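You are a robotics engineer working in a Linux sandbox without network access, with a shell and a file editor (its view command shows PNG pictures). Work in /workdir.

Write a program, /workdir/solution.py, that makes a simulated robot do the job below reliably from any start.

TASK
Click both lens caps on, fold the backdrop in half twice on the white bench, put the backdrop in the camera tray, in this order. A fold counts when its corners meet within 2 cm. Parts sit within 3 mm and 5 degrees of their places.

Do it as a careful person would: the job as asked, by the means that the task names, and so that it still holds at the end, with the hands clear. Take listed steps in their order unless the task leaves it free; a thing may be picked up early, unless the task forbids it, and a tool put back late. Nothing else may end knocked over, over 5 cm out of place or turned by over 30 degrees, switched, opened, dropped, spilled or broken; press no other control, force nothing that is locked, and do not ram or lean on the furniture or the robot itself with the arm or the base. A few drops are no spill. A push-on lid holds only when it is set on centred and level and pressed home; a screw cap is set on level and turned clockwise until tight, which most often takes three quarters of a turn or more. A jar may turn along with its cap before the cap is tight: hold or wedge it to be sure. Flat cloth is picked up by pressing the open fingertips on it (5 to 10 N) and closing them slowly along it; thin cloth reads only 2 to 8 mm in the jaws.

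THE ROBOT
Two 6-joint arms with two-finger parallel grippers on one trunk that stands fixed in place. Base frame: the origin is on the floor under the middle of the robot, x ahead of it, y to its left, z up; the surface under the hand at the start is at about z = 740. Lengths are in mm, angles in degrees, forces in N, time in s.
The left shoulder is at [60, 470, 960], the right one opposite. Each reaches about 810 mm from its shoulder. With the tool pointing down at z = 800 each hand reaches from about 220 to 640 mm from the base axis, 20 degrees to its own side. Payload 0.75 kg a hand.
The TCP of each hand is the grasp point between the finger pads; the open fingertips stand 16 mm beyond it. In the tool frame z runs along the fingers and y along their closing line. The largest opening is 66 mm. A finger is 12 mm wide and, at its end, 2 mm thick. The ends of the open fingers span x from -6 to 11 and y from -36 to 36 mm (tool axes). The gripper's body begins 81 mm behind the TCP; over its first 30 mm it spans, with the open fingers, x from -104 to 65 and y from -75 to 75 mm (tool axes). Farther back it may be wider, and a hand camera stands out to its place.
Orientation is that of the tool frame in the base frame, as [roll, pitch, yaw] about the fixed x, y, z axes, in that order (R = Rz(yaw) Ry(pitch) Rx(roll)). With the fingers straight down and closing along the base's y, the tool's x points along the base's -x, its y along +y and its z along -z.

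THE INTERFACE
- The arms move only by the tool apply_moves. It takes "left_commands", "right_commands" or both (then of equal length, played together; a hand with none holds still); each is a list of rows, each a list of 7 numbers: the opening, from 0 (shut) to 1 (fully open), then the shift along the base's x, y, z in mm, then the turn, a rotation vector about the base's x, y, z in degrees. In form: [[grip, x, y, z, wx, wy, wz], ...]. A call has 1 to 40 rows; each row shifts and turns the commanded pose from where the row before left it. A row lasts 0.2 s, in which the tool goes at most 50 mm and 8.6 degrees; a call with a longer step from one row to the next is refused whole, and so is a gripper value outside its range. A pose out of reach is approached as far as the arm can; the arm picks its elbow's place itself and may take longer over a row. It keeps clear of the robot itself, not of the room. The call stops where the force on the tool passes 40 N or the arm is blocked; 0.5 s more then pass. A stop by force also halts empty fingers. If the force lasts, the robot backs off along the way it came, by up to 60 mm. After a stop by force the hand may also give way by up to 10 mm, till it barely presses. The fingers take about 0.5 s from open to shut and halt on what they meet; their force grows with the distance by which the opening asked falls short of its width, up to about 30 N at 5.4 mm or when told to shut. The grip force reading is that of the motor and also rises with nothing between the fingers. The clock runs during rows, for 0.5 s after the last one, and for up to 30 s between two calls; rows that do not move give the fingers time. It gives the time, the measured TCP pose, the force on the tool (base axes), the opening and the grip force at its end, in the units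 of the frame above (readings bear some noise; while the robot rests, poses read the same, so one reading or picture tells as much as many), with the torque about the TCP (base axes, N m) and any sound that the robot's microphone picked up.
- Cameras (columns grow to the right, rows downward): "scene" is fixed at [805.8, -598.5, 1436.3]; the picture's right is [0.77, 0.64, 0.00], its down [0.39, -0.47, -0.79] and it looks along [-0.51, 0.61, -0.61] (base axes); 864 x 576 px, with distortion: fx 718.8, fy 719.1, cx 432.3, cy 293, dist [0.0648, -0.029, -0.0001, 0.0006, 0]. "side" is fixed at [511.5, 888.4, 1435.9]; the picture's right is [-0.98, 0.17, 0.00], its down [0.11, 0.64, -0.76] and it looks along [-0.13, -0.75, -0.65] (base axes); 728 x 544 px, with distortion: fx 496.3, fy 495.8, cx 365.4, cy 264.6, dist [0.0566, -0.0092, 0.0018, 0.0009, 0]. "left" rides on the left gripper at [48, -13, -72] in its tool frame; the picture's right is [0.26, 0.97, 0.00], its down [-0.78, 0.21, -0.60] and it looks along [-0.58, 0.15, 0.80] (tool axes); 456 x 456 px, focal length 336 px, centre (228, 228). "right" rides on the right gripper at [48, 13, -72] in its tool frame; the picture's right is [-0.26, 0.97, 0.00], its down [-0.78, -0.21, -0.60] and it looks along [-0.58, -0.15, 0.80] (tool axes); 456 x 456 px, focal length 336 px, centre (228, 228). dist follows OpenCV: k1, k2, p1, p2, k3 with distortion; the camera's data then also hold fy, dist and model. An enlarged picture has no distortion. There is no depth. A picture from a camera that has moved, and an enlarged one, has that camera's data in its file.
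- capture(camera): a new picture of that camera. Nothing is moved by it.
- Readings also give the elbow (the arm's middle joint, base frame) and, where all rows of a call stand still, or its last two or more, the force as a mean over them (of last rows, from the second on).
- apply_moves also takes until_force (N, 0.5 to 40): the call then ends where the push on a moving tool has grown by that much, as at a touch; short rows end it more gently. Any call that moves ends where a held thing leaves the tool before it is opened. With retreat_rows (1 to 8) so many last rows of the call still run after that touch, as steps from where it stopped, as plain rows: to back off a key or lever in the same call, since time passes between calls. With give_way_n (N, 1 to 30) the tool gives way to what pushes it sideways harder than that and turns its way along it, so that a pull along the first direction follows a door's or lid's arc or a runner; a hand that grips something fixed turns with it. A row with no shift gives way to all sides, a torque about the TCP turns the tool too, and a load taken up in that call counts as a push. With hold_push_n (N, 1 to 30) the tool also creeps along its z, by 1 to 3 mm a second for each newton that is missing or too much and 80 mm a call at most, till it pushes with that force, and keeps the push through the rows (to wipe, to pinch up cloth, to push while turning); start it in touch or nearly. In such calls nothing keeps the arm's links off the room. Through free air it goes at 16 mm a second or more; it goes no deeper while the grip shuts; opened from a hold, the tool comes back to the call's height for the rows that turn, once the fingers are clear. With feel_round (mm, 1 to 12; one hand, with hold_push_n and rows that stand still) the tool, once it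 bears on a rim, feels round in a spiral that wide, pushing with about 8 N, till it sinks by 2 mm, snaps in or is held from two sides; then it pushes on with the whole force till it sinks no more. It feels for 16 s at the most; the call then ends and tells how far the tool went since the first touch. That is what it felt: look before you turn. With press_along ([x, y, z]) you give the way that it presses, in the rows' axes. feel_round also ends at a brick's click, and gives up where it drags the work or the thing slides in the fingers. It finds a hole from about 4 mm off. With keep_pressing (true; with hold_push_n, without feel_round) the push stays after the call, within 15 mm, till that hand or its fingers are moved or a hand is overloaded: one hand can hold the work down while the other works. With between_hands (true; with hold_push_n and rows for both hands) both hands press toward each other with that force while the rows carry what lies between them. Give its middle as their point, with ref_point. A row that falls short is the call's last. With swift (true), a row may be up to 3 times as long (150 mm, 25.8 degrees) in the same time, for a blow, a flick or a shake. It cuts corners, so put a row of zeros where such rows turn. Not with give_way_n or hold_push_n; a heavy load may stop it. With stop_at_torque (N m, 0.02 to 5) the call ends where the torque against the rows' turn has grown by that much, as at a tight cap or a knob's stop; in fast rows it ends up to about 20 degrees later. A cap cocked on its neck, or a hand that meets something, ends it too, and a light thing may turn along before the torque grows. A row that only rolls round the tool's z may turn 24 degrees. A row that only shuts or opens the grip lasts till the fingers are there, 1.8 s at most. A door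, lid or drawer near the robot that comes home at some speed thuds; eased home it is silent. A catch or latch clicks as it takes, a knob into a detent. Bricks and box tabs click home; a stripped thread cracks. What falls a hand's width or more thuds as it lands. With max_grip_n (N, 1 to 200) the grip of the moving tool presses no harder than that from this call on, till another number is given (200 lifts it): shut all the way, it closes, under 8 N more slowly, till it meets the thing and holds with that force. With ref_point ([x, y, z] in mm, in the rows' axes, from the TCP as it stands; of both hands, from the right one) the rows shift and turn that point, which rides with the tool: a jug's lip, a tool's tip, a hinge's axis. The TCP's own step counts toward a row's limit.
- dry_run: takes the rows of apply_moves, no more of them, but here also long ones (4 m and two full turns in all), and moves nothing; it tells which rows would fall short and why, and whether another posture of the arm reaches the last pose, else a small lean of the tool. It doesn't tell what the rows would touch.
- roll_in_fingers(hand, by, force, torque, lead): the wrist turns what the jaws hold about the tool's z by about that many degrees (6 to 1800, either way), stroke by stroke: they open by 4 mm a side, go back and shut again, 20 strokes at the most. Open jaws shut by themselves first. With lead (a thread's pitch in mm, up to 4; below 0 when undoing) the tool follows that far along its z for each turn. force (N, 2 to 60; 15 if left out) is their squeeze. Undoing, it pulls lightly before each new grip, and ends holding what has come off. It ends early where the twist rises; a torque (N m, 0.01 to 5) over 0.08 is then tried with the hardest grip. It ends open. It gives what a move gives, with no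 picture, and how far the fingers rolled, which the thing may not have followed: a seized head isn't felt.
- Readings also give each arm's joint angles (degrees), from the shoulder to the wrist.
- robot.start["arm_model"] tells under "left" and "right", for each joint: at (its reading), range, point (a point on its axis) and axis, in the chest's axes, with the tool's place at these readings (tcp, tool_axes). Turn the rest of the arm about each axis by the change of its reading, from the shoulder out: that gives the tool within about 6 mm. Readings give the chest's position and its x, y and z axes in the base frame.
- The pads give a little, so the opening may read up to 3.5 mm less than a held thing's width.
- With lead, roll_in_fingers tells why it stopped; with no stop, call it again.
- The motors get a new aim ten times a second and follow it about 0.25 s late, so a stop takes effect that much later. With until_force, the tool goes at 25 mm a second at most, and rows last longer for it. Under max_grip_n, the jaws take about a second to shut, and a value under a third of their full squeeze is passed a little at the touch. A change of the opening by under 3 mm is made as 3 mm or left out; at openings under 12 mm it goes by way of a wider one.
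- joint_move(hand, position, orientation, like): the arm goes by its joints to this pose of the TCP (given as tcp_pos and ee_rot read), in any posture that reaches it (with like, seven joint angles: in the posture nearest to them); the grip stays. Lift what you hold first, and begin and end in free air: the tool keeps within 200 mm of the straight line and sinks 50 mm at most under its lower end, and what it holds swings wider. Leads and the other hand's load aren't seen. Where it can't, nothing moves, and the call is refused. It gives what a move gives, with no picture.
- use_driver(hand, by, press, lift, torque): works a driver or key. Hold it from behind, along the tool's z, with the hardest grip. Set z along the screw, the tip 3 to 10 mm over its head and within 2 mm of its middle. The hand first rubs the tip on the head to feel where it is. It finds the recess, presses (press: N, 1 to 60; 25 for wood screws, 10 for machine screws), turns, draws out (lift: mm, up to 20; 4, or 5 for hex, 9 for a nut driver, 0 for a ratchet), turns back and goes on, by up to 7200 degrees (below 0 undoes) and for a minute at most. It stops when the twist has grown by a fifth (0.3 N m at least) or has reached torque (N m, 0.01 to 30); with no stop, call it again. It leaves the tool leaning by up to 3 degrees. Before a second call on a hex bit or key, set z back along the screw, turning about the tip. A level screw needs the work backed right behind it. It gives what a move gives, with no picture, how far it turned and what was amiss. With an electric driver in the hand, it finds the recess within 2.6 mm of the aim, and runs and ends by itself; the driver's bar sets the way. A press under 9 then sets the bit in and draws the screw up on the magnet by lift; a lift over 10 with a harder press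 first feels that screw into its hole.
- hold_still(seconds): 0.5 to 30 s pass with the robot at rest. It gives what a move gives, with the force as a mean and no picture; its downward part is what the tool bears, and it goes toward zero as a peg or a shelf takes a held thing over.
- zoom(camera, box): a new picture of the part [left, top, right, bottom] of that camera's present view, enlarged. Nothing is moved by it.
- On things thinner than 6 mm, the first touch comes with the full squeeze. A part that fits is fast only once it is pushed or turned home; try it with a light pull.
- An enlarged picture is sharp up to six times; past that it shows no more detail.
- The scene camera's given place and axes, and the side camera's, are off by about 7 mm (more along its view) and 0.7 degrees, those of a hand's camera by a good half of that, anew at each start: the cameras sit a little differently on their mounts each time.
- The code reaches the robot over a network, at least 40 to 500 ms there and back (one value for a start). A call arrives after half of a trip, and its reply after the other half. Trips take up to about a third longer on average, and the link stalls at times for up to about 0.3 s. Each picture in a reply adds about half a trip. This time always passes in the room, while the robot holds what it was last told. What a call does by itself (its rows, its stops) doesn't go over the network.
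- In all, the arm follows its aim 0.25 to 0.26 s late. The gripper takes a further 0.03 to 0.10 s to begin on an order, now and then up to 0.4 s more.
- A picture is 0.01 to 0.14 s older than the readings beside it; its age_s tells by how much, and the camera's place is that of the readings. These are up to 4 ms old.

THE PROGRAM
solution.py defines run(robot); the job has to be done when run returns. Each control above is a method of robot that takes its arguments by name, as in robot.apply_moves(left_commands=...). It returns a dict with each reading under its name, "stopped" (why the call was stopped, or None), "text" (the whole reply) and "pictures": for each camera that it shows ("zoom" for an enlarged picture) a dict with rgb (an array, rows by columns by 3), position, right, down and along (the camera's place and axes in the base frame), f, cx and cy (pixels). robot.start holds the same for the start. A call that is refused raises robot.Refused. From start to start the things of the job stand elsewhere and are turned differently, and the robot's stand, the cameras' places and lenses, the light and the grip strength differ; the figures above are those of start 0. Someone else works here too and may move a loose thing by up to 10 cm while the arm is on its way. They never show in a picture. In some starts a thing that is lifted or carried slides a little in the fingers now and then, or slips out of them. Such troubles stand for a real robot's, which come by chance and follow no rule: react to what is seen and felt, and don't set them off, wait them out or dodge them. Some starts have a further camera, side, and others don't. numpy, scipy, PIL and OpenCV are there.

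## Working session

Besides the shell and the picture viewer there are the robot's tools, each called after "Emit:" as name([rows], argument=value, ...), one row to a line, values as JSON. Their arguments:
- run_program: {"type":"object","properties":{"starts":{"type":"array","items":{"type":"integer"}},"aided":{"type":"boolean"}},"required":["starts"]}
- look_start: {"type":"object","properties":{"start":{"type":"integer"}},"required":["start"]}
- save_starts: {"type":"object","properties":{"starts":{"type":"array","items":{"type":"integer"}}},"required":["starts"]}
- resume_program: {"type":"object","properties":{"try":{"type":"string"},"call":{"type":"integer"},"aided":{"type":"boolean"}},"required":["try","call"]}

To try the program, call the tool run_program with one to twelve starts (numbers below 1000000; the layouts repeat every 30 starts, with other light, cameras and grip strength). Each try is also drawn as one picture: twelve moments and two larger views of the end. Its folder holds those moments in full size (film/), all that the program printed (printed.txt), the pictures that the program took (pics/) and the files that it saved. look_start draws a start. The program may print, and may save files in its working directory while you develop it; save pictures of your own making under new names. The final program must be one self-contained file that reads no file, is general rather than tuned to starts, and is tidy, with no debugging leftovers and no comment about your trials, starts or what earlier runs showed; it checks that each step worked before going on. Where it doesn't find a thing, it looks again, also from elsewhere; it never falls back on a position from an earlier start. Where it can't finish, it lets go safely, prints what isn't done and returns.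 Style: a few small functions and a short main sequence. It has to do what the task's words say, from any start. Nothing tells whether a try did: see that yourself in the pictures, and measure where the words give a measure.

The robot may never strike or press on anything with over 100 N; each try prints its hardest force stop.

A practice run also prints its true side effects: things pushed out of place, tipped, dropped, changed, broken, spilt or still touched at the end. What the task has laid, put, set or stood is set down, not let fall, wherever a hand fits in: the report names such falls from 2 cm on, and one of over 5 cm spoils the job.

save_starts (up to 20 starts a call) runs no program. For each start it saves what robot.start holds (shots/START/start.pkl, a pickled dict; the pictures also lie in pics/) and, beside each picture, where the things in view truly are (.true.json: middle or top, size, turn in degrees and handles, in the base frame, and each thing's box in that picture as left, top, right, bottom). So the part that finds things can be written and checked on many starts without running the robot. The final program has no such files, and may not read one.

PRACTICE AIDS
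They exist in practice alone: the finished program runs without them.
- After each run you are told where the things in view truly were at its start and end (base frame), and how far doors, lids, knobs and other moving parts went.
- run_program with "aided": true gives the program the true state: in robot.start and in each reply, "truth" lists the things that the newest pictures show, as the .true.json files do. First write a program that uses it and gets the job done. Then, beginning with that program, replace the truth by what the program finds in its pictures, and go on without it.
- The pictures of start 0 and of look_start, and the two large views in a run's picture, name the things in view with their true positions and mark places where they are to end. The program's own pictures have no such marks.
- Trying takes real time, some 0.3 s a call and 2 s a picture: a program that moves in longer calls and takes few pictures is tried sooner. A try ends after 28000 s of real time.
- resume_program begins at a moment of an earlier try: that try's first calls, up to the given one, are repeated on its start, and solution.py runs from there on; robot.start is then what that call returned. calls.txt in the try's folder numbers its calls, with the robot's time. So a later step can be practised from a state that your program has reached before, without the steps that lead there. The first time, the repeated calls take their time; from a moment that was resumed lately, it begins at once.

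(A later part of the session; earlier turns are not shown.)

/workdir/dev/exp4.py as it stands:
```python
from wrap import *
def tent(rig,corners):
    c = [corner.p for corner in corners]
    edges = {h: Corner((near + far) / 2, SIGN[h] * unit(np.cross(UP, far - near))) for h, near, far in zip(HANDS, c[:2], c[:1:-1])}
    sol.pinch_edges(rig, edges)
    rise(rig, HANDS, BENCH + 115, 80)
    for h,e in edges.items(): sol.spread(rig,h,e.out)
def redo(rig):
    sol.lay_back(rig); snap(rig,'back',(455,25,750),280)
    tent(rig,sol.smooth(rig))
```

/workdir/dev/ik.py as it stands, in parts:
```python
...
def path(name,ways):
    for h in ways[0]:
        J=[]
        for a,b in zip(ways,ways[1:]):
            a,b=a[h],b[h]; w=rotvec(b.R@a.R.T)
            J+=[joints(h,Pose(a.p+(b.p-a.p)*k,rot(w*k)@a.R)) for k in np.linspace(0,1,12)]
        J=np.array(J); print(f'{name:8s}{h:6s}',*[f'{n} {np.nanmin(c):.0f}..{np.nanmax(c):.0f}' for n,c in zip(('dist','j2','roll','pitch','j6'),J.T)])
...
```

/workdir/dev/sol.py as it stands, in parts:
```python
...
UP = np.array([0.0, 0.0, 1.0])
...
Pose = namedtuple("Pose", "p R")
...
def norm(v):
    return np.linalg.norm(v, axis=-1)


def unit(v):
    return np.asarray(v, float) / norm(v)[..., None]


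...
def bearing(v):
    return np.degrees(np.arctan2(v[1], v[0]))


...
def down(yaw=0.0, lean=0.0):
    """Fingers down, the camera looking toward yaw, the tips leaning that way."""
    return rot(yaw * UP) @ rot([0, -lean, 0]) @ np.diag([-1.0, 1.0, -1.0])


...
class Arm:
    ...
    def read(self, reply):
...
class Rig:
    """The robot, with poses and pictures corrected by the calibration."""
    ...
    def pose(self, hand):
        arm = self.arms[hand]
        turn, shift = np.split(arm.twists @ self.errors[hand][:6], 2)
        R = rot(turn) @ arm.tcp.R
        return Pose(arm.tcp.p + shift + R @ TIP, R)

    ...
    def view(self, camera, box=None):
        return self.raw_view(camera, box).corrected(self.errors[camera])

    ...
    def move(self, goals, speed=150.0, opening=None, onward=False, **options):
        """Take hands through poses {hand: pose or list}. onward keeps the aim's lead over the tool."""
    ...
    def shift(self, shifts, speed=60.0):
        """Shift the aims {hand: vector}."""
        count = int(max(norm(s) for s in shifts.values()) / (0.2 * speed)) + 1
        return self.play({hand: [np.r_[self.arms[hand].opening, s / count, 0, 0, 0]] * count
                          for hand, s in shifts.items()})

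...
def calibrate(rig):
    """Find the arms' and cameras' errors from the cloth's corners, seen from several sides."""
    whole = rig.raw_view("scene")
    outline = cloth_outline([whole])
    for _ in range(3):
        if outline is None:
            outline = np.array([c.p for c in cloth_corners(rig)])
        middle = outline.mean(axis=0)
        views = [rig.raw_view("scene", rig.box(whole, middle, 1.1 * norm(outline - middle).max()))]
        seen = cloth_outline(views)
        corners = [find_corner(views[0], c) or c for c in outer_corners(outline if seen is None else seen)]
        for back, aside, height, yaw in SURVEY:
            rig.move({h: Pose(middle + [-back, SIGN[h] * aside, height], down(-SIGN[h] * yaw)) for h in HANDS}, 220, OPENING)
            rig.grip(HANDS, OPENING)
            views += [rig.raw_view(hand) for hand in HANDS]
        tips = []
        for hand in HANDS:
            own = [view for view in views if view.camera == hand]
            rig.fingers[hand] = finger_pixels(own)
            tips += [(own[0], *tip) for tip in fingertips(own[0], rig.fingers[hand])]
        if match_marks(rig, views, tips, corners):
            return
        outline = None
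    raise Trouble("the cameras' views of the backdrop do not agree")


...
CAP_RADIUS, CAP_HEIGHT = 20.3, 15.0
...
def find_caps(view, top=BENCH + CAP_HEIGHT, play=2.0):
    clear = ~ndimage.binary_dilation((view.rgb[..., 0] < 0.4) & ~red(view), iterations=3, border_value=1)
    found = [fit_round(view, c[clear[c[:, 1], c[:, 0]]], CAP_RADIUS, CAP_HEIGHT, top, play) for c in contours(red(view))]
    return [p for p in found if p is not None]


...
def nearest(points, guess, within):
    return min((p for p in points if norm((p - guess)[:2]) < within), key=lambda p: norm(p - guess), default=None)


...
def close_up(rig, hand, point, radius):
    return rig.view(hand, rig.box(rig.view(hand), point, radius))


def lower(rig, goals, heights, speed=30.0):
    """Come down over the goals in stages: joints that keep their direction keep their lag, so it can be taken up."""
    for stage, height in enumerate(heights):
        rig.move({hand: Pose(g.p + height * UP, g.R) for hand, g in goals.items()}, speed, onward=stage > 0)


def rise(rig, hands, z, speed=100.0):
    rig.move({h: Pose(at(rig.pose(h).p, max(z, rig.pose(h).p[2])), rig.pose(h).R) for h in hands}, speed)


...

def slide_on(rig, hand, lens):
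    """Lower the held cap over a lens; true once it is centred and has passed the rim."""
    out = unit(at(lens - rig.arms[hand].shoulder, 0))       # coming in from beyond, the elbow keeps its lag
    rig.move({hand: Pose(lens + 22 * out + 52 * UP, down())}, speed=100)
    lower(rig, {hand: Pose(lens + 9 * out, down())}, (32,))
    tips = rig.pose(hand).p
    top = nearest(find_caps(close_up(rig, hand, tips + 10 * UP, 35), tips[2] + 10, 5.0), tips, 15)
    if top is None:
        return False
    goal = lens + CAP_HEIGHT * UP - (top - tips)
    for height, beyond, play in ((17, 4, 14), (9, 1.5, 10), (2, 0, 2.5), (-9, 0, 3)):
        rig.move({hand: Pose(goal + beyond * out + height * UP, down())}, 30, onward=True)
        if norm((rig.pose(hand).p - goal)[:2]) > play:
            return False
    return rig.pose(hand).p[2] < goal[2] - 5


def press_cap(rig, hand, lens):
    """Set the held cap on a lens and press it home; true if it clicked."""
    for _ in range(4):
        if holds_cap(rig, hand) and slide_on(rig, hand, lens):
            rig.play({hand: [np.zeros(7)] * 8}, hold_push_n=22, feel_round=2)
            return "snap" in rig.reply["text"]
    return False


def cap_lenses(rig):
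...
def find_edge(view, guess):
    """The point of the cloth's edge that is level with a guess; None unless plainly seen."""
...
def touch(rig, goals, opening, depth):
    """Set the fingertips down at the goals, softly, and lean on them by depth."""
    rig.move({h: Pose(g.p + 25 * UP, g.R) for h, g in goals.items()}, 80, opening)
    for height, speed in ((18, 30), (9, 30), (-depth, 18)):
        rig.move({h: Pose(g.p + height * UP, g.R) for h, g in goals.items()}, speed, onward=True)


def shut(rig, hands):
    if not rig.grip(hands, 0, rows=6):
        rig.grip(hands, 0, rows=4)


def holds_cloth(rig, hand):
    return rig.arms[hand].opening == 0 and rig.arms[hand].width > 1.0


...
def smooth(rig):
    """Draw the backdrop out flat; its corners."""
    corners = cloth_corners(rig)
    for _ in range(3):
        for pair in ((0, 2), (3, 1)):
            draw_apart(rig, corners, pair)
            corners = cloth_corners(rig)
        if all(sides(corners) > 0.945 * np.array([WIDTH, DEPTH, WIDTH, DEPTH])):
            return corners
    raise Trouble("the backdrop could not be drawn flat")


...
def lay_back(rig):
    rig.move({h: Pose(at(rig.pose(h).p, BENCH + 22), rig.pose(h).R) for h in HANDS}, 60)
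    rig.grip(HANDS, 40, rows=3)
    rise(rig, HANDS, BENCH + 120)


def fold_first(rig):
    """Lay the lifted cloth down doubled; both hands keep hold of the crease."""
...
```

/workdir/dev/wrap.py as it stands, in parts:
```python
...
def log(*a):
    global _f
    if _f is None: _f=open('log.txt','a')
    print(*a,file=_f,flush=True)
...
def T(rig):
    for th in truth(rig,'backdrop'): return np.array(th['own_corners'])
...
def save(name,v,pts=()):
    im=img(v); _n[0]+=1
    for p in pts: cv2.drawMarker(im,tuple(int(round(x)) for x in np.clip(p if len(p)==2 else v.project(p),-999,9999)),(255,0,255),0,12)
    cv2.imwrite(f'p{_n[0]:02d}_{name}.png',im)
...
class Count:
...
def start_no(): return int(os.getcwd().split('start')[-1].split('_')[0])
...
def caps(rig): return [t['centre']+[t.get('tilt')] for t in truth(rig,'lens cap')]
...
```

View /workdir/m.png

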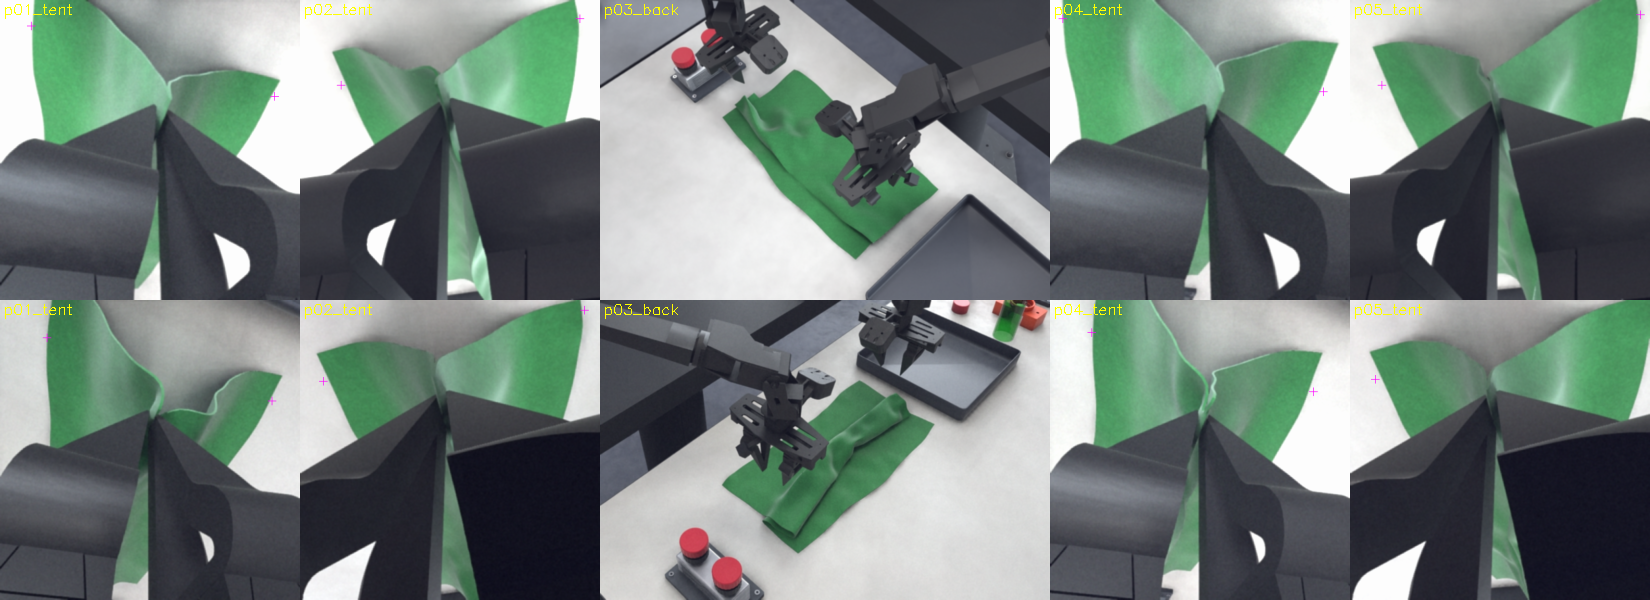

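```bash
cd /workdir
cat >> dev/exp4.py <<'E'
def pinch(rig,corners,inset,opening=48,depth=6):
    c = [corner.p for corner in corners]
    edges = {h: Corner((near + far) / 2, SIGN[h] * unit(np.cross(UP, far - near))) for h, near, far in zip(HANDS, c[:2], c[:1:-1])}
    def grips(height):
        return {h: Pose(e.p - inset[h] * e.out + height * UP, down(bearing(-e.out))) for h, e in edges.items()}
    rig.move(grips(70), opening=OPENING)
    edges = {h: Corner((find_edge(rig.view(h), e) or e).p, e.out) for h, e in edges.items()}
    sol.touch(rig, grips(0), opening, depth)
    got={h:((e.p-rig.pose(h).p)@np.c_[e.out,np.cross(UP,e.out)]).round(1).tolist()+[round(rig.arms[h].force[2])] for h,e in edges.items()}
    sol.shut(rig, list(edges))
    rise(rig, HANDS, BENCH + 40, speed=60)
    return edges,got
def cycle(rig,k,inset,last=False,**kw):
    edges,got=pinch(rig,sol.smooth(rig),inset,**kw)
    held=[holds_cloth(rig,h) for h in HANDS]
    if all(held): rise(rig, HANDS, BENCH + 145, 80)
    c=T(rig)
    for h,e in edges.items():
        p=rig.pose(h).p; al=np.cross(UP,e.out)
        if all(held): save(f'tent{k}{h[0]}',rig.view(h))
        log('STAT',k,h[0],inset[h],got[h],((c[[0,3] if h=='left' else [1,2]]-p)@np.c_[al,e.out,UP]).round().astype(int).tolist(),round(p[2]-BENCH),rig.arms[h].width)
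    if last and all(held): sol.fold_first(rig)
    else: sol.lay_back(rig)
E
cat > solution.py <<'E'
import sys; sys.path.insert(0,'/workdir/dev')
from exp4 import *
def run(robot):
    rig=G['rig']=Rig(Count(robot)); sol.calibrate(rig); sol.cap_lenses(rig); log('CAPS',caps(rig))
    n=start_no(); I=(7,11,16,23)
    for k in range(4):
        cycle(rig,k,{'left':I[(n+k)%4],'right':I[(n//4+k)%4]},k==3)
E
```

```text
(no output)
```

Emit:
run_program(starts=[74,75,79,60,78,83,84,85,86,87,88,89], aided=true)

```text
start 74: the program crashed; ended at 371 s after 251 calls; force stops 0; side effects: none; picture: runs/058_start74/film.png
truly, at the start (base frame, mm): lens cap middle [351.0, -218.0, 747.0], turned -53.0 degrees; lens cap middle [399.0, -361.0, 747.0], turned -82.0 degrees; backdrop middle [495.0, 29.0, 751.0], its own corners [[350.0, 154.0, 741.0], [403.0, -125.0, 741.0], [639.0, -96.0, 741.0], [592.0, 188.0, 741.0]], 53% lying open; white bench top [595.0, 470.0, 740.0], turned -90.0 degrees; backdrop tray top [465.0, 405.0, 744.0], turned -90.0 degrees; camera tray middle [465.0, 405.0, 757.0], turned -90.0 degrees
truly, at the end (base frame, mm): lens cap middle [359.0, -221.0, 747.0], turned -56.0 degrees; lens cap middle [461.0, -290.0, 821.0], turned -98.0 degrees; backdrop middle [495.0, 29.0, 751.0], its own corners [[350.0, 154.0, 741.0], [403.0, -125.0, 741.0], [639.0, -96.0, 741.0], [592.0, 188.0, 741.0]], 53% lying open; white bench top [595.0, 470.0, 740.0], turned -90.0 degrees; backdrop tray top [465.0, 405.0, 744.0], turned -90.0 degrees; camera tray middle [465.0, 405.0, 757.0], turned -90.0 degrees
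Traceback (most recent call last):
  File "solution.py", line 4, in run
    rig=G['rig']=Rig(Count(robot)); sol.calibrate(rig); sol.cap_lenses(rig); log('CAPS',caps(rig))
                                                        ~~~~~~~~~~~~~~^^^^^
  File "/workdir/dev/sol.py", line 559, in cap_lenses
    raise Trouble("a lens cap would not click on")
sol.Trouble: a lens cap would not click on

start 75: the program crashed; ended at 382 s after 263 calls; force stops 0; side effects: none; picture: runs/058_start75/film.png
truly, at the start (base frame, mm): lens cap middle [468.0, -151.0, 747.0], turned -68.0 degrees; lens cap middle [386.0, -282.0, 747.0], turned -95.0 degrees; backdrop middle [495.0, 29.0, 751.0], its own corners [[350.0, 154.0, 741.0], [403.0, -125.0, 741.0], [639.0, -96.0, 741.0], [592.0, 188.0, 741.0]], 53% lying open; white bench top [595.0, 470.0, 740.0], turned -90.0 degrees; backdrop tray top [465.0, 405.0, 744.0], turned -90.0 degrees; camera tray middle [465.0, 405.0, 757.0], turned -90.0 degrees
truly, at the end (base frame, mm): lens cap middle [458.0, -154.0, 747.0], turned -71.0 degrees; lens cap middle [461.0, -290.0, 821.0], turned -96.0 degrees; backdrop middle [495.0, 29.0, 751.0], its own corners [[350.0, 154.0, 741.0], [403.0, -125.0, 741.0], [639.0, -96.0, 741.0], [592.0, 188.0, 741.0]], 53% lying open; white bench top [595.0, 470.0, 740.0], turned -90.0 degrees; backdrop tray top [465.0, 405.0, 744.0], turned -90.0 degrees; camera tray middle [465.0, 405.0, 757.0], turned -90.0 degrees
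Traceback (most recent call last):
  File "solution.py", line 4, in run
    rig=G['rig']=Rig(Count(robot)); sol.calibrate(rig); sol.cap_lenses(rig); log('CAPS',caps(rig))
                                                        ~~~~~~~~~~~~~~^^^^^
  File "/workdir/dev/sol.py", line 559, in cap_lenses
    raise Trouble("a lens cap would not click on")
sol.Trouble: a lens cap would not click on

start 79: the program crashed; ended at 276 s after 251 calls; force stops 0; side effects: none; picture: runs/058_start79/film.png
truly, at the start (base frame, mm): lens cap middle [465.0, -185.0, 747.0], turned -74.0 degrees; lens cap middle [373.0, -308.0, 747.0], turned -118.0 degrees; backdrop middle [495.0, 29.0, 751.0], its own corners [[350.0, 154.0, 741.0], [403.0, -125.0, 741.0], [639.0, -96.0, 741.0], [592.0, 188.0, 741.0]], 53% lying open; white bench top [595.0, 470.0, 740.0], turned -90.0 degrees; backdrop tray top [465.0, 405.0, 744.0], turned -90.0 degrees; camera tray middle [465.0, 405.0, 757.0], turned -90.0 degrees
truly, at the end (base frame, mm): lens cap middle [458.0, -186.0, 747.0], turned -75.0 degrees; lens cap middle [461.0, -290.0, 821.0], turned -118.0 degrees; backdrop middle [495.0, 29.0, 751.0], its own corners [[350.0, 154.0, 741.0], [403.0, -125.0, 741.0], [639.0, -96.0, 741.0], [592.0, 188.0, 741.0]], 53% lying open; white bench top [595.0, 470.0, 740.0], turned -90.0 degrees; backdrop tray top [465.0, 405.0, 744.0], turned -90.0 degrees; camera tray middle [465.0, 405.0, 757.0], turned -90.0 degrees
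Traceback (most recent call last):
  File "solution.py", line 4, in run
    rig=G['rig']=Rig(Count(robot)); sol.calibrate(rig); sol.cap_lenses(rig); log('CAPS',caps(rig))
                                                        ~~~~~~~~~~~~~~^^^^^
  File "/workdir/dev/sol.py", line 559, in cap_lenses
    raise Trouble("a lens cap would not click on")
sol.Trouble: a lens cap would not click on

start 60: the program crashed; ended at 340 s after 250 calls; force stops 0; side effects: none; picture: runs/058_start60/film.png
truly, at the start (base frame, mm): lens cap middle [328.0, -154.0, 747.0], turned -96.0 degrees; lens cap middle [311.0, -340.0, 747.0], turned -103.0 degrees; backdrop middle [495.0, 29.0, 751.0], its own corners [[350.0, 154.0, 741.0], [403.0, -125.0, 741.0], [639.0, -96.0, 741.0], [592.0, 188.0, 741.0]], 53% lying open; white bench top [595.0, 470.0, 740.0], turned -90.0 degrees; backdrop tray top [465.0, 405.0, 744.0], turned -90.0 degrees
truly, at the end (base frame, mm): lens cap middle [529.0, -290.0, 821.0], turned -98.0 degrees; lens cap middle [461.0, -290.0, 821.0], turned -102.0 degrees; backdrop middle [463.0, 31.0, 741.0], its own corners [[295.0, 217.0, 741.0], [291.0, -161.0, 741.0], [616.0, -157.0, 741.0], [623.0, 239.0, 741.0]], 94% lying open; white bench top [595.0, 470.0, 740.0], turned -90.0 degrees; backdrop tray top [465.0, 405.0, 744.0], turned -90.0 degrees; camera tray middle [465.0, 405.0, 757.0], turned -90.0 degrees
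Traceback (most recent call last):
  File "solution.py", line 7, in run
    cycle(rig,k,{'left':I[(n+k)%4],'right':I[(n//4+k)%4]},k==3)
    ~~~~~^^^^^^^^^^^^^^^^^^^^^^^^^^^^^^^^^^^^^^^^^^^^^^^^^^^^^^
  File "/workdir/dev/exp4.py", line 24, in cycle
    edges,got=pinch(rig,sol.smooth(rig),inset,**kw)
                        ~~~~~~~~~~^^^^^
  File "/workdir/dev/wrap.py", line 53, in g
    r=f(*a,**k); hook(r,*a,**k); return r
  File "/workdir/dev/sol.py", line 660, in smooth
    raise Trouble("the backdrop could not be drawn flat")
sol.Trouble: the backdrop could not be drawn flat

start 78: the program crashed; ended at 287 s after 251 calls; force stops 0; side effects: none; picture: runs/058_start78/film.png
truly, at the start (base frame, mm): lens cap middle [309.0, -250.0, 747.0], turned -61.0 degrees; lens cap middle [469.0, -375.0, 747.0], turned -87.0 degrees; backdrop middle [495.0, 29.0, 751.0], its own corners [[350.0, 154.0, 741.0], [403.0, -125.0, 741.0], [639.0, -96.0, 741.0], [592.0, 188.0, 741.0]], 53% lying open; white bench top [595.0, 470.0, 740.0], turned -90.0 degrees; backdrop tray top [465.0, 405.0, 744.0], turned -90.0 degrees; camera tray middle [465.0, 405.0, 757.0], turned -90.0 degrees
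truly, at the end (base frame, mm): lens cap middle [311.0, -255.0, 747.0], turned -58.0 degrees; lens cap middle [461.0, -290.0, 821.0], turned -146.0 degrees; backdrop middle [495.0, 29.0, 751.0], its own corners [[350.0, 154.0, 741.0], [403.0, -125.0, 741.0], [639.0, -96.0, 741.0], [592.0, 188.0, 741.0]], 53% lying open; white bench top [595.0, 470.0, 740.0], turned -90.0 degrees; backdrop tray top [465.0, 405.0, 744.0], turned -90.0 degrees; camera tray middle [465.0, 405.0, 757.0], turned -90.0 degrees
Traceback (most recent call last):
  File "solution.py", line 4, in run
    rig=G['rig']=Rig(Count(robot)); sol.calibrate(rig); sol.cap_lenses(rig); log('CAPS',caps(rig))
                                                        ~~~~~~~~~~~~~~^^^^^
  File "/workdir/dev/sol.py", line 559, in cap_lenses
    raise Trouble("a lens cap would not click on")
sol.Trouble: a lens cap would not click on

start 83: the program crashed; ended at 294 s after 251 calls; force stops 0; side effects: none; picture: runs/058_start83/film.png
truly, at the start (base frame, mm): lens cap middle [377.0, -188.0, 747.0], turned -100.0 degrees; lens cap middle [295.0, -289.0, 747.0], turned -64.0 degrees; backdrop middle [495.0, 29.0, 751.0], its own corners [[350.0, 154.0, 741.0], [403.0, -125.0, 741.0], [639.0, -96.0, 741.0], [592.0, 188.0, 741.0]], 53% lying open; white bench top [595.0, 470.0, 740.0], turned -90.0 degrees; backdrop tray top [465.0, 405.0, 744.0], turned -90.0 degrees; camera tray middle [465.0, 405.0, 757.0], turned -90.0 degrees
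truly, at the end (base frame, mm): lens cap middle [461.0, -290.0, 821.0], turned -100.0 degrees; lens cap middle [299.0, -288.0, 747.0], turned -64.0 degrees; backdrop middle [495.0, 29.0, 751.0], its own corners [[350.0, 154.0, 741.0], [403.0, -125.0, 741.0], [639.0, -96.0, 741.0], [592.0, 188.0, 741.0]], 53% lying open; white bench top [595.0, 470.0, 740.0], turned -90.0 degrees; backdrop tray top [465.0, 405.0, 744.0], turned -90.0 degrees; camera tray middle [465.0, 405.0, 757.0], turned -90.0 degrees; filter bowl middle [575.0, -630.0, 790.0], turned -90.0 degrees
Traceback (most recent call last):
  File "solution.py", line 4, in run
    rig=G['rig']=Rig(Count(robot)); sol.calibrate(rig); sol.cap_lenses(rig); log('CAPS',caps(rig))
                                                        ~~~~~~~~~~~~~~^^^^^
  File "/workdir/dev/sol.py", line 559, in cap_lenses
    raise Trouble("a lens cap would not click on")
sol.Trouble: a lens cap would not click on

start 84: the program crashed; ended at 279 s after 263 calls; force stops 0; side effects: none; picture: runs/058_start84/film.png
truly, at the start (base frame, mm): lens cap middle [410.0, -165.0, 747.0], turned -57.0 degrees; lens cap middle [333.0, -223.0, 747.0], turned -97.0 degrees; backdrop middle [495.0, 29.0, 751.0], its own corners [[350.0, 154.0, 741.0], [403.0, -125.0, 741.0], [639.0, -96.0, 741.0], [592.0, 188.0, 741.0]], 53% lying open; white bench top [595.0, 470.0, 740.0], turned -90.0 degrees; backdrop tray top [465.0, 405.0, 744.0], turned -90.0 degrees
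truly, at the end (base frame, mm): lens cap middle [412.0, -158.0, 747.0], turned -70.0 degrees; lens cap middle [461.0, -290.0, 821.0], turned -99.0 degrees; backdrop middle [495.0, 29.0, 751.0], its own corners [[350.0, 154.0, 741.0], [403.0, -125.0, 741.0], [639.0, -96.0, 741.0], [592.0, 188.0, 741.0]], 53% lying open; white bench top [595.0, 470.0, 740.0], turned -90.0 degrees; backdrop tray top [465.0, 405.0, 744.0], turned -90.0 degrees; camera tray middle [465.0, 405.0, 757.0], turned -90.0 degrees
Traceback (most recent call last):
  File "solution.py", line 4, in run
    rig=G['rig']=Rig(Count(robot)); sol.calibrate(rig); sol.cap_lenses(rig); log('CAPS',caps(rig))
                                                        ~~~~~~~~~~~~~~^^^^^
  File "/workdir/dev/sol.py", line 559, in cap_lenses
    raise Trouble("a lens cap would not click on")
sol.Trouble: a lens cap would not click on

start 85: the program crashed; ended at 382 s after 351 calls; force stops 1, the hardest at 40 N; side effects: none; picture: runs/058_start85/film.png
truly, at the start (base frame, mm): lens cap middle [425.0, -196.0, 747.0], turned -76.0 degrees; lens cap middle [329.0, -273.0, 747.0], turned -108.0 degrees; backdrop middle [495.0, 29.0, 751.0], its own corners [[350.0, 154.0, 741.0], [403.0, -125.0, 741.0], [639.0, -96.0, 741.0], [592.0, 188.0, 741.0]], 53% lying open; white bench top [595.0, 470.0, 740.0], turned -90.0 degrees; backdrop tray top [465.0, 405.0, 744.0], turned -90.0 degrees
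truly, at the end (base frame, mm): lens cap middle [461.0, -290.0, 821.0], turned -53.0 degrees; lens cap middle [333.0, -272.0, 747.0], turned -101.0 degrees; backdrop middle [495.0, 29.0, 751.0], its own corners [[350.0, 154.0, 741.0], [403.0, -125.0, 741.0], [639.0, -96.0, 741.0], [592.0, 188.0, 741.0]], 53% lying open; white bench top [595.0, 470.0, 740.0], turned -90.0 degrees; backdrop tray top [465.0, 405.0, 744.0], turned -90.0 degrees; camera tray middle [465.0, 405.0, 757.0], turned -90.0 degrees; filter bowl middle [575.0, -630.0, 790.0], turned -90.0 degrees
Traceback (most recent call last):
  File "solution.py", line 4, in run
    rig=G['rig']=Rig(Count(robot)); sol.calibrate(rig); sol.cap_lenses(rig); log('CAPS',caps(rig))
                                                        ~~~~~~~~~~~~~~^^^^^
  File "/workdir/dev/sol.py", line 559, in cap_lenses
    raise Trouble("a lens cap would not click on")
sol.Trouble: a lens cap would not click on

start 86: the program crashed; ended at 242 s after 211 calls; force stops 0; side effects: none; picture: runs/058_start86/film.png
truly, at the start (base frame, mm): lens cap middle [374.0, -193.0, 747.0], turned -104.0 degrees; lens cap middle [318.0, -276.0, 747.0], turned -72.0 degrees; backdrop middle [495.0, 29.0, 751.0], its own corners [[350.0, 154.0, 741.0], [403.0, -125.0, 741.0], [639.0, -96.0, 741.0], [592.0, 188.0, 741.0]], 53% lying open; white bench top [595.0, 470.0, 740.0], turned -90.0 degrees; backdrop tray top [465.0, 405.0, 744.0], turned -90.0 degrees; camera tray middle [465.0, 405.0, 757.0], turned -90.0 degrees
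truly, at the end (base frame, mm): lens cap middle [461.0, -290.0, 821.0], turned -104.0 degrees; lens cap middle [379.0, -299.0, 747.0], turned -56.0 degrees; backdrop middle [495.0, 29.0, 751.0], its own corners [[350.0, 154.0, 741.0], [403.0, -125.0, 741.0], [639.0, -96.0, 741.0], [592.0, 188.0, 741.0]], 53% lying open; white bench top [595.0, 470.0, 740.0], turned -90.0 degrees; backdrop tray top [465.0, 405.0, 744.0], turned -90.0 degrees; camera tray middle [465.0, 405.0, 757.0], turned -90.0 degrees; filter bowl middle [575.0, -630.0, 790.0], turned -90.0 degrees
Traceback (most recent call last):
  File "solution.py", line 4, in run
    rig=G['rig']=Rig(Count(robot)); sol.calibrate(rig); sol.cap_lenses(rig); log('CAPS',caps(rig))
                                                        ~~~~~~~~~~~~~~^^^^^
  File "/workdir/dev/sol.py", line 559, in cap_lenses
    raise Trouble("a lens cap would not click on")
sol.Trouble: a lens cap would not click on

start 87: the program crashed; ended at 336 s after 251 calls; force stops 0; side effects: none; picture: runs/058_start87/film.png
truly, at the start (base frame, mm): lens cap middle [375.0, -175.0, 747.0], turned -75.0 degrees; lens cap middle [371.0, -284.0, 747.0], turned -104.0 degrees; backdrop middle [495.0, 29.0, 751.0], its own corners [[350.0, 154.0, 741.0], [403.0, -125.0, 741.0], [639.0, -96.0, 741.0], [592.0, 188.0, 741.0]], 53% lying open; white bench top [595.0, 470.0, 740.0], turned -90.0 degrees; backdrop tray top [465.0, 405.0, 744.0], turned -90.0 degrees
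truly, at the end (base frame, mm): lens cap middle [386.0, -175.0, 747.0], turned -74.0 degrees; lens cap middle [461.0, -290.0, 821.0], turned -104.0 degrees; backdrop middle [495.0, 29.0, 751.0], its own corners [[350.0, 154.0, 741.0], [403.0, -125.0, 741.0], [639.0, -96.0, 741.0], [592.0, 188.0, 741.0]], 53% lying open; white bench top [595.0, 470.0, 740.0], turned -90.0 degrees; backdrop tray top [465.0, 405.0, 744.0], turned -90.0 degrees; camera tray middle [465.0, 405.0, 757.0], turned -90.0 degrees
Traceback (most recent call last):
  File "solution.py", line 4, in run
    rig=G['rig']=Rig(Count(robot)); sol.calibrate(rig); sol.cap_lenses(rig); log('CAPS',caps(rig))
                                                        ~~~~~~~~~~~~~~^^^^^
  File "/workdir/dev/sol.py", line 559, in cap_lenses
    raise Trouble("a lens cap would not click on")
sol.Trouble: a lens cap would not click on

start 88: the program crashed; ended at 347 s after 274 calls; force stops 0; side effects: none; picture: runs/058_start88/film.png
truly, at the start (base frame, mm): lens cap middle [503.0, -205.0, 747.0], turned -91.0 degrees; lens cap middle [356.0, -198.0, 747.0], turned -123.0 degrees; backdrop middle [495.0, 29.0, 751.0], its own corners [[350.0, 154.0, 741.0], [403.0, -125.0, 741.0], [639.0, -96.0, 741.0], [592.0, 188.0, 741.0]], 53% lying open; white bench top [595.0, 470.0, 740.0], turned -90.0 degrees; backdrop tray top [465.0, 405.0, 744.0], turned -90.0 degrees; camera tray middle [465.0, 405.0, 757.0], turned -90.0 degrees
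truly, at the end (base frame, mm): lens cap middle [461.0, -290.0, 821.0], turned -11.0 degrees; lens cap middle [361.0, -200.0, 747.0], turned -124.0 degrees; backdrop middle [495.0, 29.0, 751.0], its own corners [[350.0, 154.0, 741.0], [403.0, -125.0, 741.0], [639.0, -96.0, 741.0], [592.0, 188.0, 741.0]], 53% lying open; white bench top [595.0, 470.0, 740.0], turned -90.0 degrees; backdrop tray top [465.0, 405.0, 744.0], turned -90.0 degrees; camera tray middle [465.0, 405.0, 757.0], turned -90.0 degrees
Traceback (most recent call last):
  File "solution.py", line 4, in run
    rig=G['rig']=Rig(Count(robot)); sol.calibrate(rig); sol.cap_lenses(rig); log('CAPS',caps(rig))
                                                        ~~~~~~~~~~~~~~^^^^^
  File "/workdir/dev/sol.py", line 559, in cap_lenses
    raise Trouble("a lens cap would not click on")
sol.Trouble: a lens cap would not click on

start 89: the program crashed; ended at 324 s after 226 calls; force stops 0; side effects: none; picture: runs/058_start89/film.png
truly, at the start (base frame, mm): lens cap middle [498.0, -178.0, 747.0], turned -109.0 degrees; lens cap middle [300.0, -213.0, 747.0], turned -57.0 degrees; backdrop middle [495.0, 29.0, 751.0], its own corners [[350.0, 154.0, 741.0], [403.0, -125.0, 741.0], [639.0, -96.0, 741.0], [592.0, 188.0, 741.0]], 53% lying open; white bench top [595.0, 470.0, 740.0], turned -90.0 degrees; backdrop tray top [465.0, 405.0, 744.0], turned -90.0 degrees; camera tray middle [465.0, 405.0, 757.0], turned -90.0 degrees
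truly, at the end (base frame, mm): lens cap middle [490.0, -184.0, 747.0], turned -112.0 degrees; lens cap middle [300.0, -213.0, 747.0], turned -57.0 degrees; backdrop middle [495.0, 29.0, 751.0], its own corners [[350.0, 154.0, 741.0], [403.0, -125.0, 741.0], [639.0, -96.0, 741.0], [592.0, 188.0, 741.0]], 53% lying open; white bench top [595.0, 470.0, 740.0], turned -90.0 degrees; backdrop tray top [465.0, 405.0, 744.0], turned -90.0 degrees; camera tray middle [465.0, 405.0, 757.0], turned -90.0 degrees
Traceback (most recent call last):
  File "solution.py", line 4, in run
    rig=G['rig']=Rig(Count(robot)); sol.calibrate(rig); sol.cap_lenses(rig); log('CAPS',caps(rig))
                                                        ~~~~~~~~~~~~~~^^^^^
  File "/workdir/dev/sol.py", line 559, in cap_lenses
    raise Trouble("a lens cap would not click on")
sol.Trouble: a lens cap would not click on
```

```bash
cd /workdir; for s in 74 78 85; do echo == $s; grep -E '^(PL|SLIDE|TOP|PRESS|LENSES|EVENT)' runs/058_start$s/log.txt | sed -E 's/tilt \[[^]]*\] //; s/ F \[[^]]*\]//; s/ w [0-9.]+//' | tr -s ' ' | cut -c1-110 | head -24; done; grep -c 'SLIDE True' runs/058*/log.txt | tr '\n' ' '; grep STAT runs/058_start60/log.txt
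```

```text
== 74
LENSES right [[460.2, -291.5, 826.5], [528.1, -292.0, 826.6]]
PL 39 56.1 [ 475.1 -286.7 879.7] lag [-5.3 -2.6 0.8] [[478.0, -286.0, 884.0, 0]]
PL 40 57.8 [ 466.1 -289.5 857.5] lag [-2.5 -1.8 -0.8] [[469.0, -289.0, 862.0, 0]]
TOP [array([ 467.9, -290.3, 869.4])]
PL 43 60.5 [ 462.2 -289.3 848.6] lag [-2.5 -2. 1.3] [[465.0, -289.0, 853.0, 1]]
PL 44 61.9 [ 460.5 -289.5 843.5] lag [-1.9 -1.5 6.3] [[463.0, -289.0, 848.0, 1]]
PL 45 63.4 [ 458.7 -290.6 831.4] lag [-1.8 -1.3 6.2] [[461.0, -290.0, 836.0, 1]]
PL 46 64.7 [ 458.7 -290.1 821.2] lag [-1.6 -0.6 6.8] [[461.0, -290.0, 826.0, 1]]
SLIDE True
EVENT call 47 t 67.2 stopped in row 8 (right hand): it sank and bears again, or is held from two sides; the co
PL 47 67.2 [ 459. -290.7 815.9] lag [0. 0. 0.] [[461.0, -290.0, 821.0, 0]] the right tool went since the first
PRESS True
PL 64 93.5 [ 547.7 -284.1 880.2] lag [-0.2 0.8 1. ] [[549.0, -283.0, 882.0, 1]]
PL 65 95.2 [ 537.9 -289.3 851.5] lag [ 1.3 -0.7 -7.1] [[539.0, -288.0, 854.0, 1]]
TOP [array([ 538. , -289.9, 861.6])]
PL 68 98.0 [ 530.4 -290.6 840. ] lag [ 0.1 -1.2 -15.6] [[531.0, -289.0, 842.0, 2]]
PL 69 99.1 [ 529.1 -291.5 840.7] lag [ -0.3 -1.7 -15.3] [[530.0, -290.0, 843.0, 1]]
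PL 70 100.5 [ 530. -290.1 838.9] lag [ 1.4 -0.4 -9.9] [[531.0, -289.0, 841.0, 0]]
PL 71 102.0 [ 529.4 -290.5 832.7] lag [2.3 0.4 0.3] [[530.0, -289.0, 835.0, 1]]
SLIDE False
PL 72 103.6 [ 548.2 -283.4 880.3] lag [-0.1 0.8 1.5] [[549.0, -282.0, 882.0, 1]]
PL 73 105.3 [ 537.7 -287.5 851.6] lag [ 1. 1.2 -7.1] [[539.0, -286.0, 854.0, 1]]
TOP [array([ 537.5, -288.4, 861.3])]
PL 76 108.0 [ 530.5 -291.2 840. ] lag [ -0.2 -0.3 -16. ] [[532.0, -290.0, 842.0, 2]]
== 78
LENSES right [[462.2, -289.7, 826.3], [530.3, -289.3, 826.6]]
PL 39 43.1 [ 478.7 -283.8 880.5] lag [-3.4 -3.2 1.9] [[477.0, -285.0, 886.0, 1]]
PL 40 44.5 [ 469.2 -287.2 857.6] lag [-1.3 -1.3 -0.6] [[468.0, -288.0, 863.0, 1]]
TOP [array([ 468.4, -287.7, 870.3])]
PL 43 46.2 [ 467. -287.8 849.7] lag [-1.1 -1.7 3.4] [[465.0, -289.0, 855.0, 0]]
PL 44 47.4 [ 465.3 -288.1 840.5] lag [-0.4 -1.2 6.3] [[463.0, -289.0, 846.0, 0]]
PL 45 48.4 [ 463.3 -288.9 830.1] lag [-0.3 -1. 5.7] [[461.0, -290.0, 835.0, 0]]
PL 46 49.4 [ 462.6 -288.9 820.8] lag [-0.7 -0.7 6.8] [[461.0, -290.0, 826.0, 1]]
SLIDE True
EVENT call 47 t 51.6 stopped in row 8 (right hand): it sank and bears again, or is held from two sides; the co
PL 47 51.6 [ 463.2 -288.8 815.4] lag [0. 0. 0.] [[461.0, -290.0, 821.0, 0]] the right tool went since the firs
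PRESS True
PL 64 72.8 [ 552.1 -279.3 881.4] lag [1. 1.9 1.5] [[554.0, -280.0, 886.0, 1]]
PL 65 74.4 [ 540.5 -284.3 848.4] lag [ 1.8 1.9 -10.2] [[542.0, -286.0, 853.0, 1]]
TOP [array([ 543.3, -285.2, 860.5])]
PL 68 75.9 [ 529.6 -287.2 841.4] lag [ 0.4 1.7 -15.2] [[531.0, -288.0, 846.0, 1]]
PL 69 76.7 [ 529.4 -288.2 839.8] lag [ 0.8 1.3 -14. ] [[531.0, -289.0, 844.0, 1]]
PL 70 77.7 [ 529. -290.1 835.7] lag [ 2.2 -0.2 -9.8] [[530.0, -291.0, 840.0, 1]]
PL 71 79.0 [ 529.9 -288.1 832.2] lag [4.2 0.1 2. ] [[531.0, -290.0, 837.0, 2]]
SLIDE False
PL 72 80.2 [ 552. -279.9 879.7] lag [1.3 1.6 1. ] [[554.0, -281.0, 884.0, 1]]
PL 73 81.6 [ 539.7 -285.1 848.5] lag [ 1.1 1.1 -10.1] [[542.0, -286.0, 853.0, 1]]
TOP [array([ 542.6, -285.5, 860.8])]
PL 76 83.0 [ 530.6 -287.7 842.4] lag [ 0.6 1. -13.9] [[532.0, -289.0, 847.0, 1]]
== 85
LENSES right [[455.1, -292.3, 826.2], [523.5, -292.9, 826.4]]
PL 39 41.0 [ 467.4 -284.4 868.6] lag [-5.8 -2.4 -9.5] [[473.0, -282.0, 874.0, 2]]
PL 40 42.4 [ 458.9 -290. 848.4] lag [-4. -1.6 -9.8] [[465.0, -288.0, 854.0, 2]]
TOP [array([ 458.6, -290.8, 860.5])]
PL 43 43.8 [ 458.7 -291.2 844.4] lag [ -4.3 -2.7 -11.4] [[464.0, -289.0, 849.0, 1]]
PL 44 44.8 [ 457.9 -291.5 840.5] lag [-3.3 -3.2 -8.8] [[463.0, -290.0, 846.0, 0]]
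PL 45 45.8 [ 455.2 -291.5 833.5] lag [-3.7 -3.2 -6.2] [[461.0, -290.0, 839.0, 0]]
PL 46 47.0 [ 456. -289.5 831.2] lag [-3.3 -1.5 5. ] [[461.0, -288.0, 836.0, 1]]
SLIDE False
PL 47 48.2 [ 469.3 -285.1 871.5] lag [-5.6 -1.4 -7. ] [[475.0, -283.0, 877.0, 1]]
PL 48 49.6 [ 459.2 -289.5 851. ] lag [-3.9 -1. -7.2] [[465.0, -288.0, 856.0, 1]]
TOP [array([ 458.8, -290.2, 863.2])]
PL 51 50.8 [ 459. -289.5 845.3] lag [-3.9 -0.7 -7.8] [[464.0, -288.0, 850.0, 1]]
PL 52 51.8 [ 456.7 -292.8 837.4] lag [-4.1 -2.4 -8.3] [[462.0, -291.0, 843.0, 0]]
PL 53 52.8 [ 457. -290.6 835.1] lag [-2.8 -1.5 -4. ] [[462.0, -289.0, 840.0, 0]]
PL 54 54.0 [ 458.1 -290.1 831.1] lag [-0.5 -0.1 7.3] [[463.0, -288.0, 836.0, 1]]
SLIDE False
PL 55 55.2 [ 469.7 -284.7 871.6] lag [-5.3 -1.2 -6.9] [[475.0, -283.0, 877.0, 1]]
PL 56 56.9 [ 460.9 -288.8 852.8] lag [-2.2 -0.3 -5.4] [[466.0, -287.0, 858.0, 1]]
TOP [array([ 460.9, -289.6, 865.1])]
PL 59 58.2 [ 457.8 -290.3 843.7] lag [-3. -0.8 -7.5] [[463.0, -288.0, 849.0, 1]]
PL 60 59.2 [ 456.4 -291.8 837.9] lag [-3.2 -1.7 -7.3] [[462.0, -290.0, 843.0, 0]]
PL 61 60.2 [ 456.4 -291.3 834.6] lag [-2. -1.5 -3.4] [[462.0, -290.0, 840.0, 0]]
PL 62 61.5 [ 457.2 -290.7 830. ] lag [-0.4 -0.8 6.9] [[462.0, -289.0, 835.0, 1]]
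runs/058_start60/log.txt:2 runs/058_start74/log.txt:1 runs/058_start75/log.txt:1 runs/058_start78/log.txt:1 runs/058_start79/log.txt:1 runs/058_start83/log.txt:1 runs/058_start84/log.txt:1 runs/058_start85/log.txt:1 runs/058_start86/log.txt:1 runs/058_start87/log.txt:1 runs/058_start88/log.txt:1 runs/058_start89/log.txt:0 STAT 0 l 7 [9.7, 2.6, 10] [[52, 29, -127], [-58, 19, -127]] 128 2.0
STAT 0 r 23 [23.1, -0.8, 14] [[-61, 12, -127], [55, 19, -127]] 128 2.3
STAT 1 l 11 [13.1, 1.3, 10] [[60, 29, -124], [-60, 23, -124]] 125 2.4
STAT 1 r 7 [7.6, -0.9, 14] [[-61, 0, -127], [52, 5, -127]] 128 2.2
```

```bash
cd /workdir; python3 - <<'E'
s=open('dev/sol.py').read()
a=s.index('def slide_on('); b=s.index('def press_cap(')
s=s[:a]+'''def slide_on(rig, hand, lens):
    """Lower the held cap over a lens; true once it is centred and has passed the rim."""
    rig.move({hand: Pose(lens + 60 * UP, down())}, speed=100)
    lower(rig, {hand: Pose(lens, down())}, (32,))
    tips = rig.pose(hand).p
    top = nearest(find_caps(close_up(rig, hand, tips + 10 * UP, 35), tips[2] + 10, 5.0), tips, 15)
    if top is None:
        return False
    goal = lens + CAP_HEIGHT * UP - (top - tips)
    for _ in range(6):      # the same way down gives the same lag, so each pass takes up what the last one missed
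        rig.move({hand: [Pose(goal + height * UP, down()) for height in (44, 4)]}, 45, onward=True)
        p = rig.pose(hand).p
        if norm((p - goal)[:2]) < 2:
            rig.shift({hand: (goal[2] - 9 - p[2]) * UP}, 30)
            miss = rig.pose(hand).p - goal
            return norm(miss[:2]) < 3 and miss[2] < -5
    return False


'''+s[b:]
def rep(a,b):
    global s
    assert s.count(a)==1,(s.count(a),a)
    s=s.replace(a,b)
rep('''    for _ in range(3):
        for pair in ((0, 2), (3, 1)):''','''    for share in (0.945, 0.935, 0.92):
        for pair in ((0, 2), (3, 1)):''')
rep('''> 0.945 * np.array''','''> share * np.array''')
open('dev/sol.py','w').write(s)
E
cat > solution.py <<'E'
import sys; sys.path.insert(0,'/workdir/dev')
from exp4 import *
def run(robot):
    rig=G['rig']=Rig(Count(robot)); sol.calibrate(rig)
    n=start_no(); I=(7,11,16,23)
    try: sol.cap_lenses(rig); log('CAPS',caps(rig))
    except Trouble as e: log('TROUBLE',e)
    try:
        for k in range(4):
            cycle(rig,k,{'left':I[(n+k)%4],'right':I[(n//4+k)%4]},k==3)
    except Trouble as e: log('TROUBLE',e)
E
```

```text
(no output)
```

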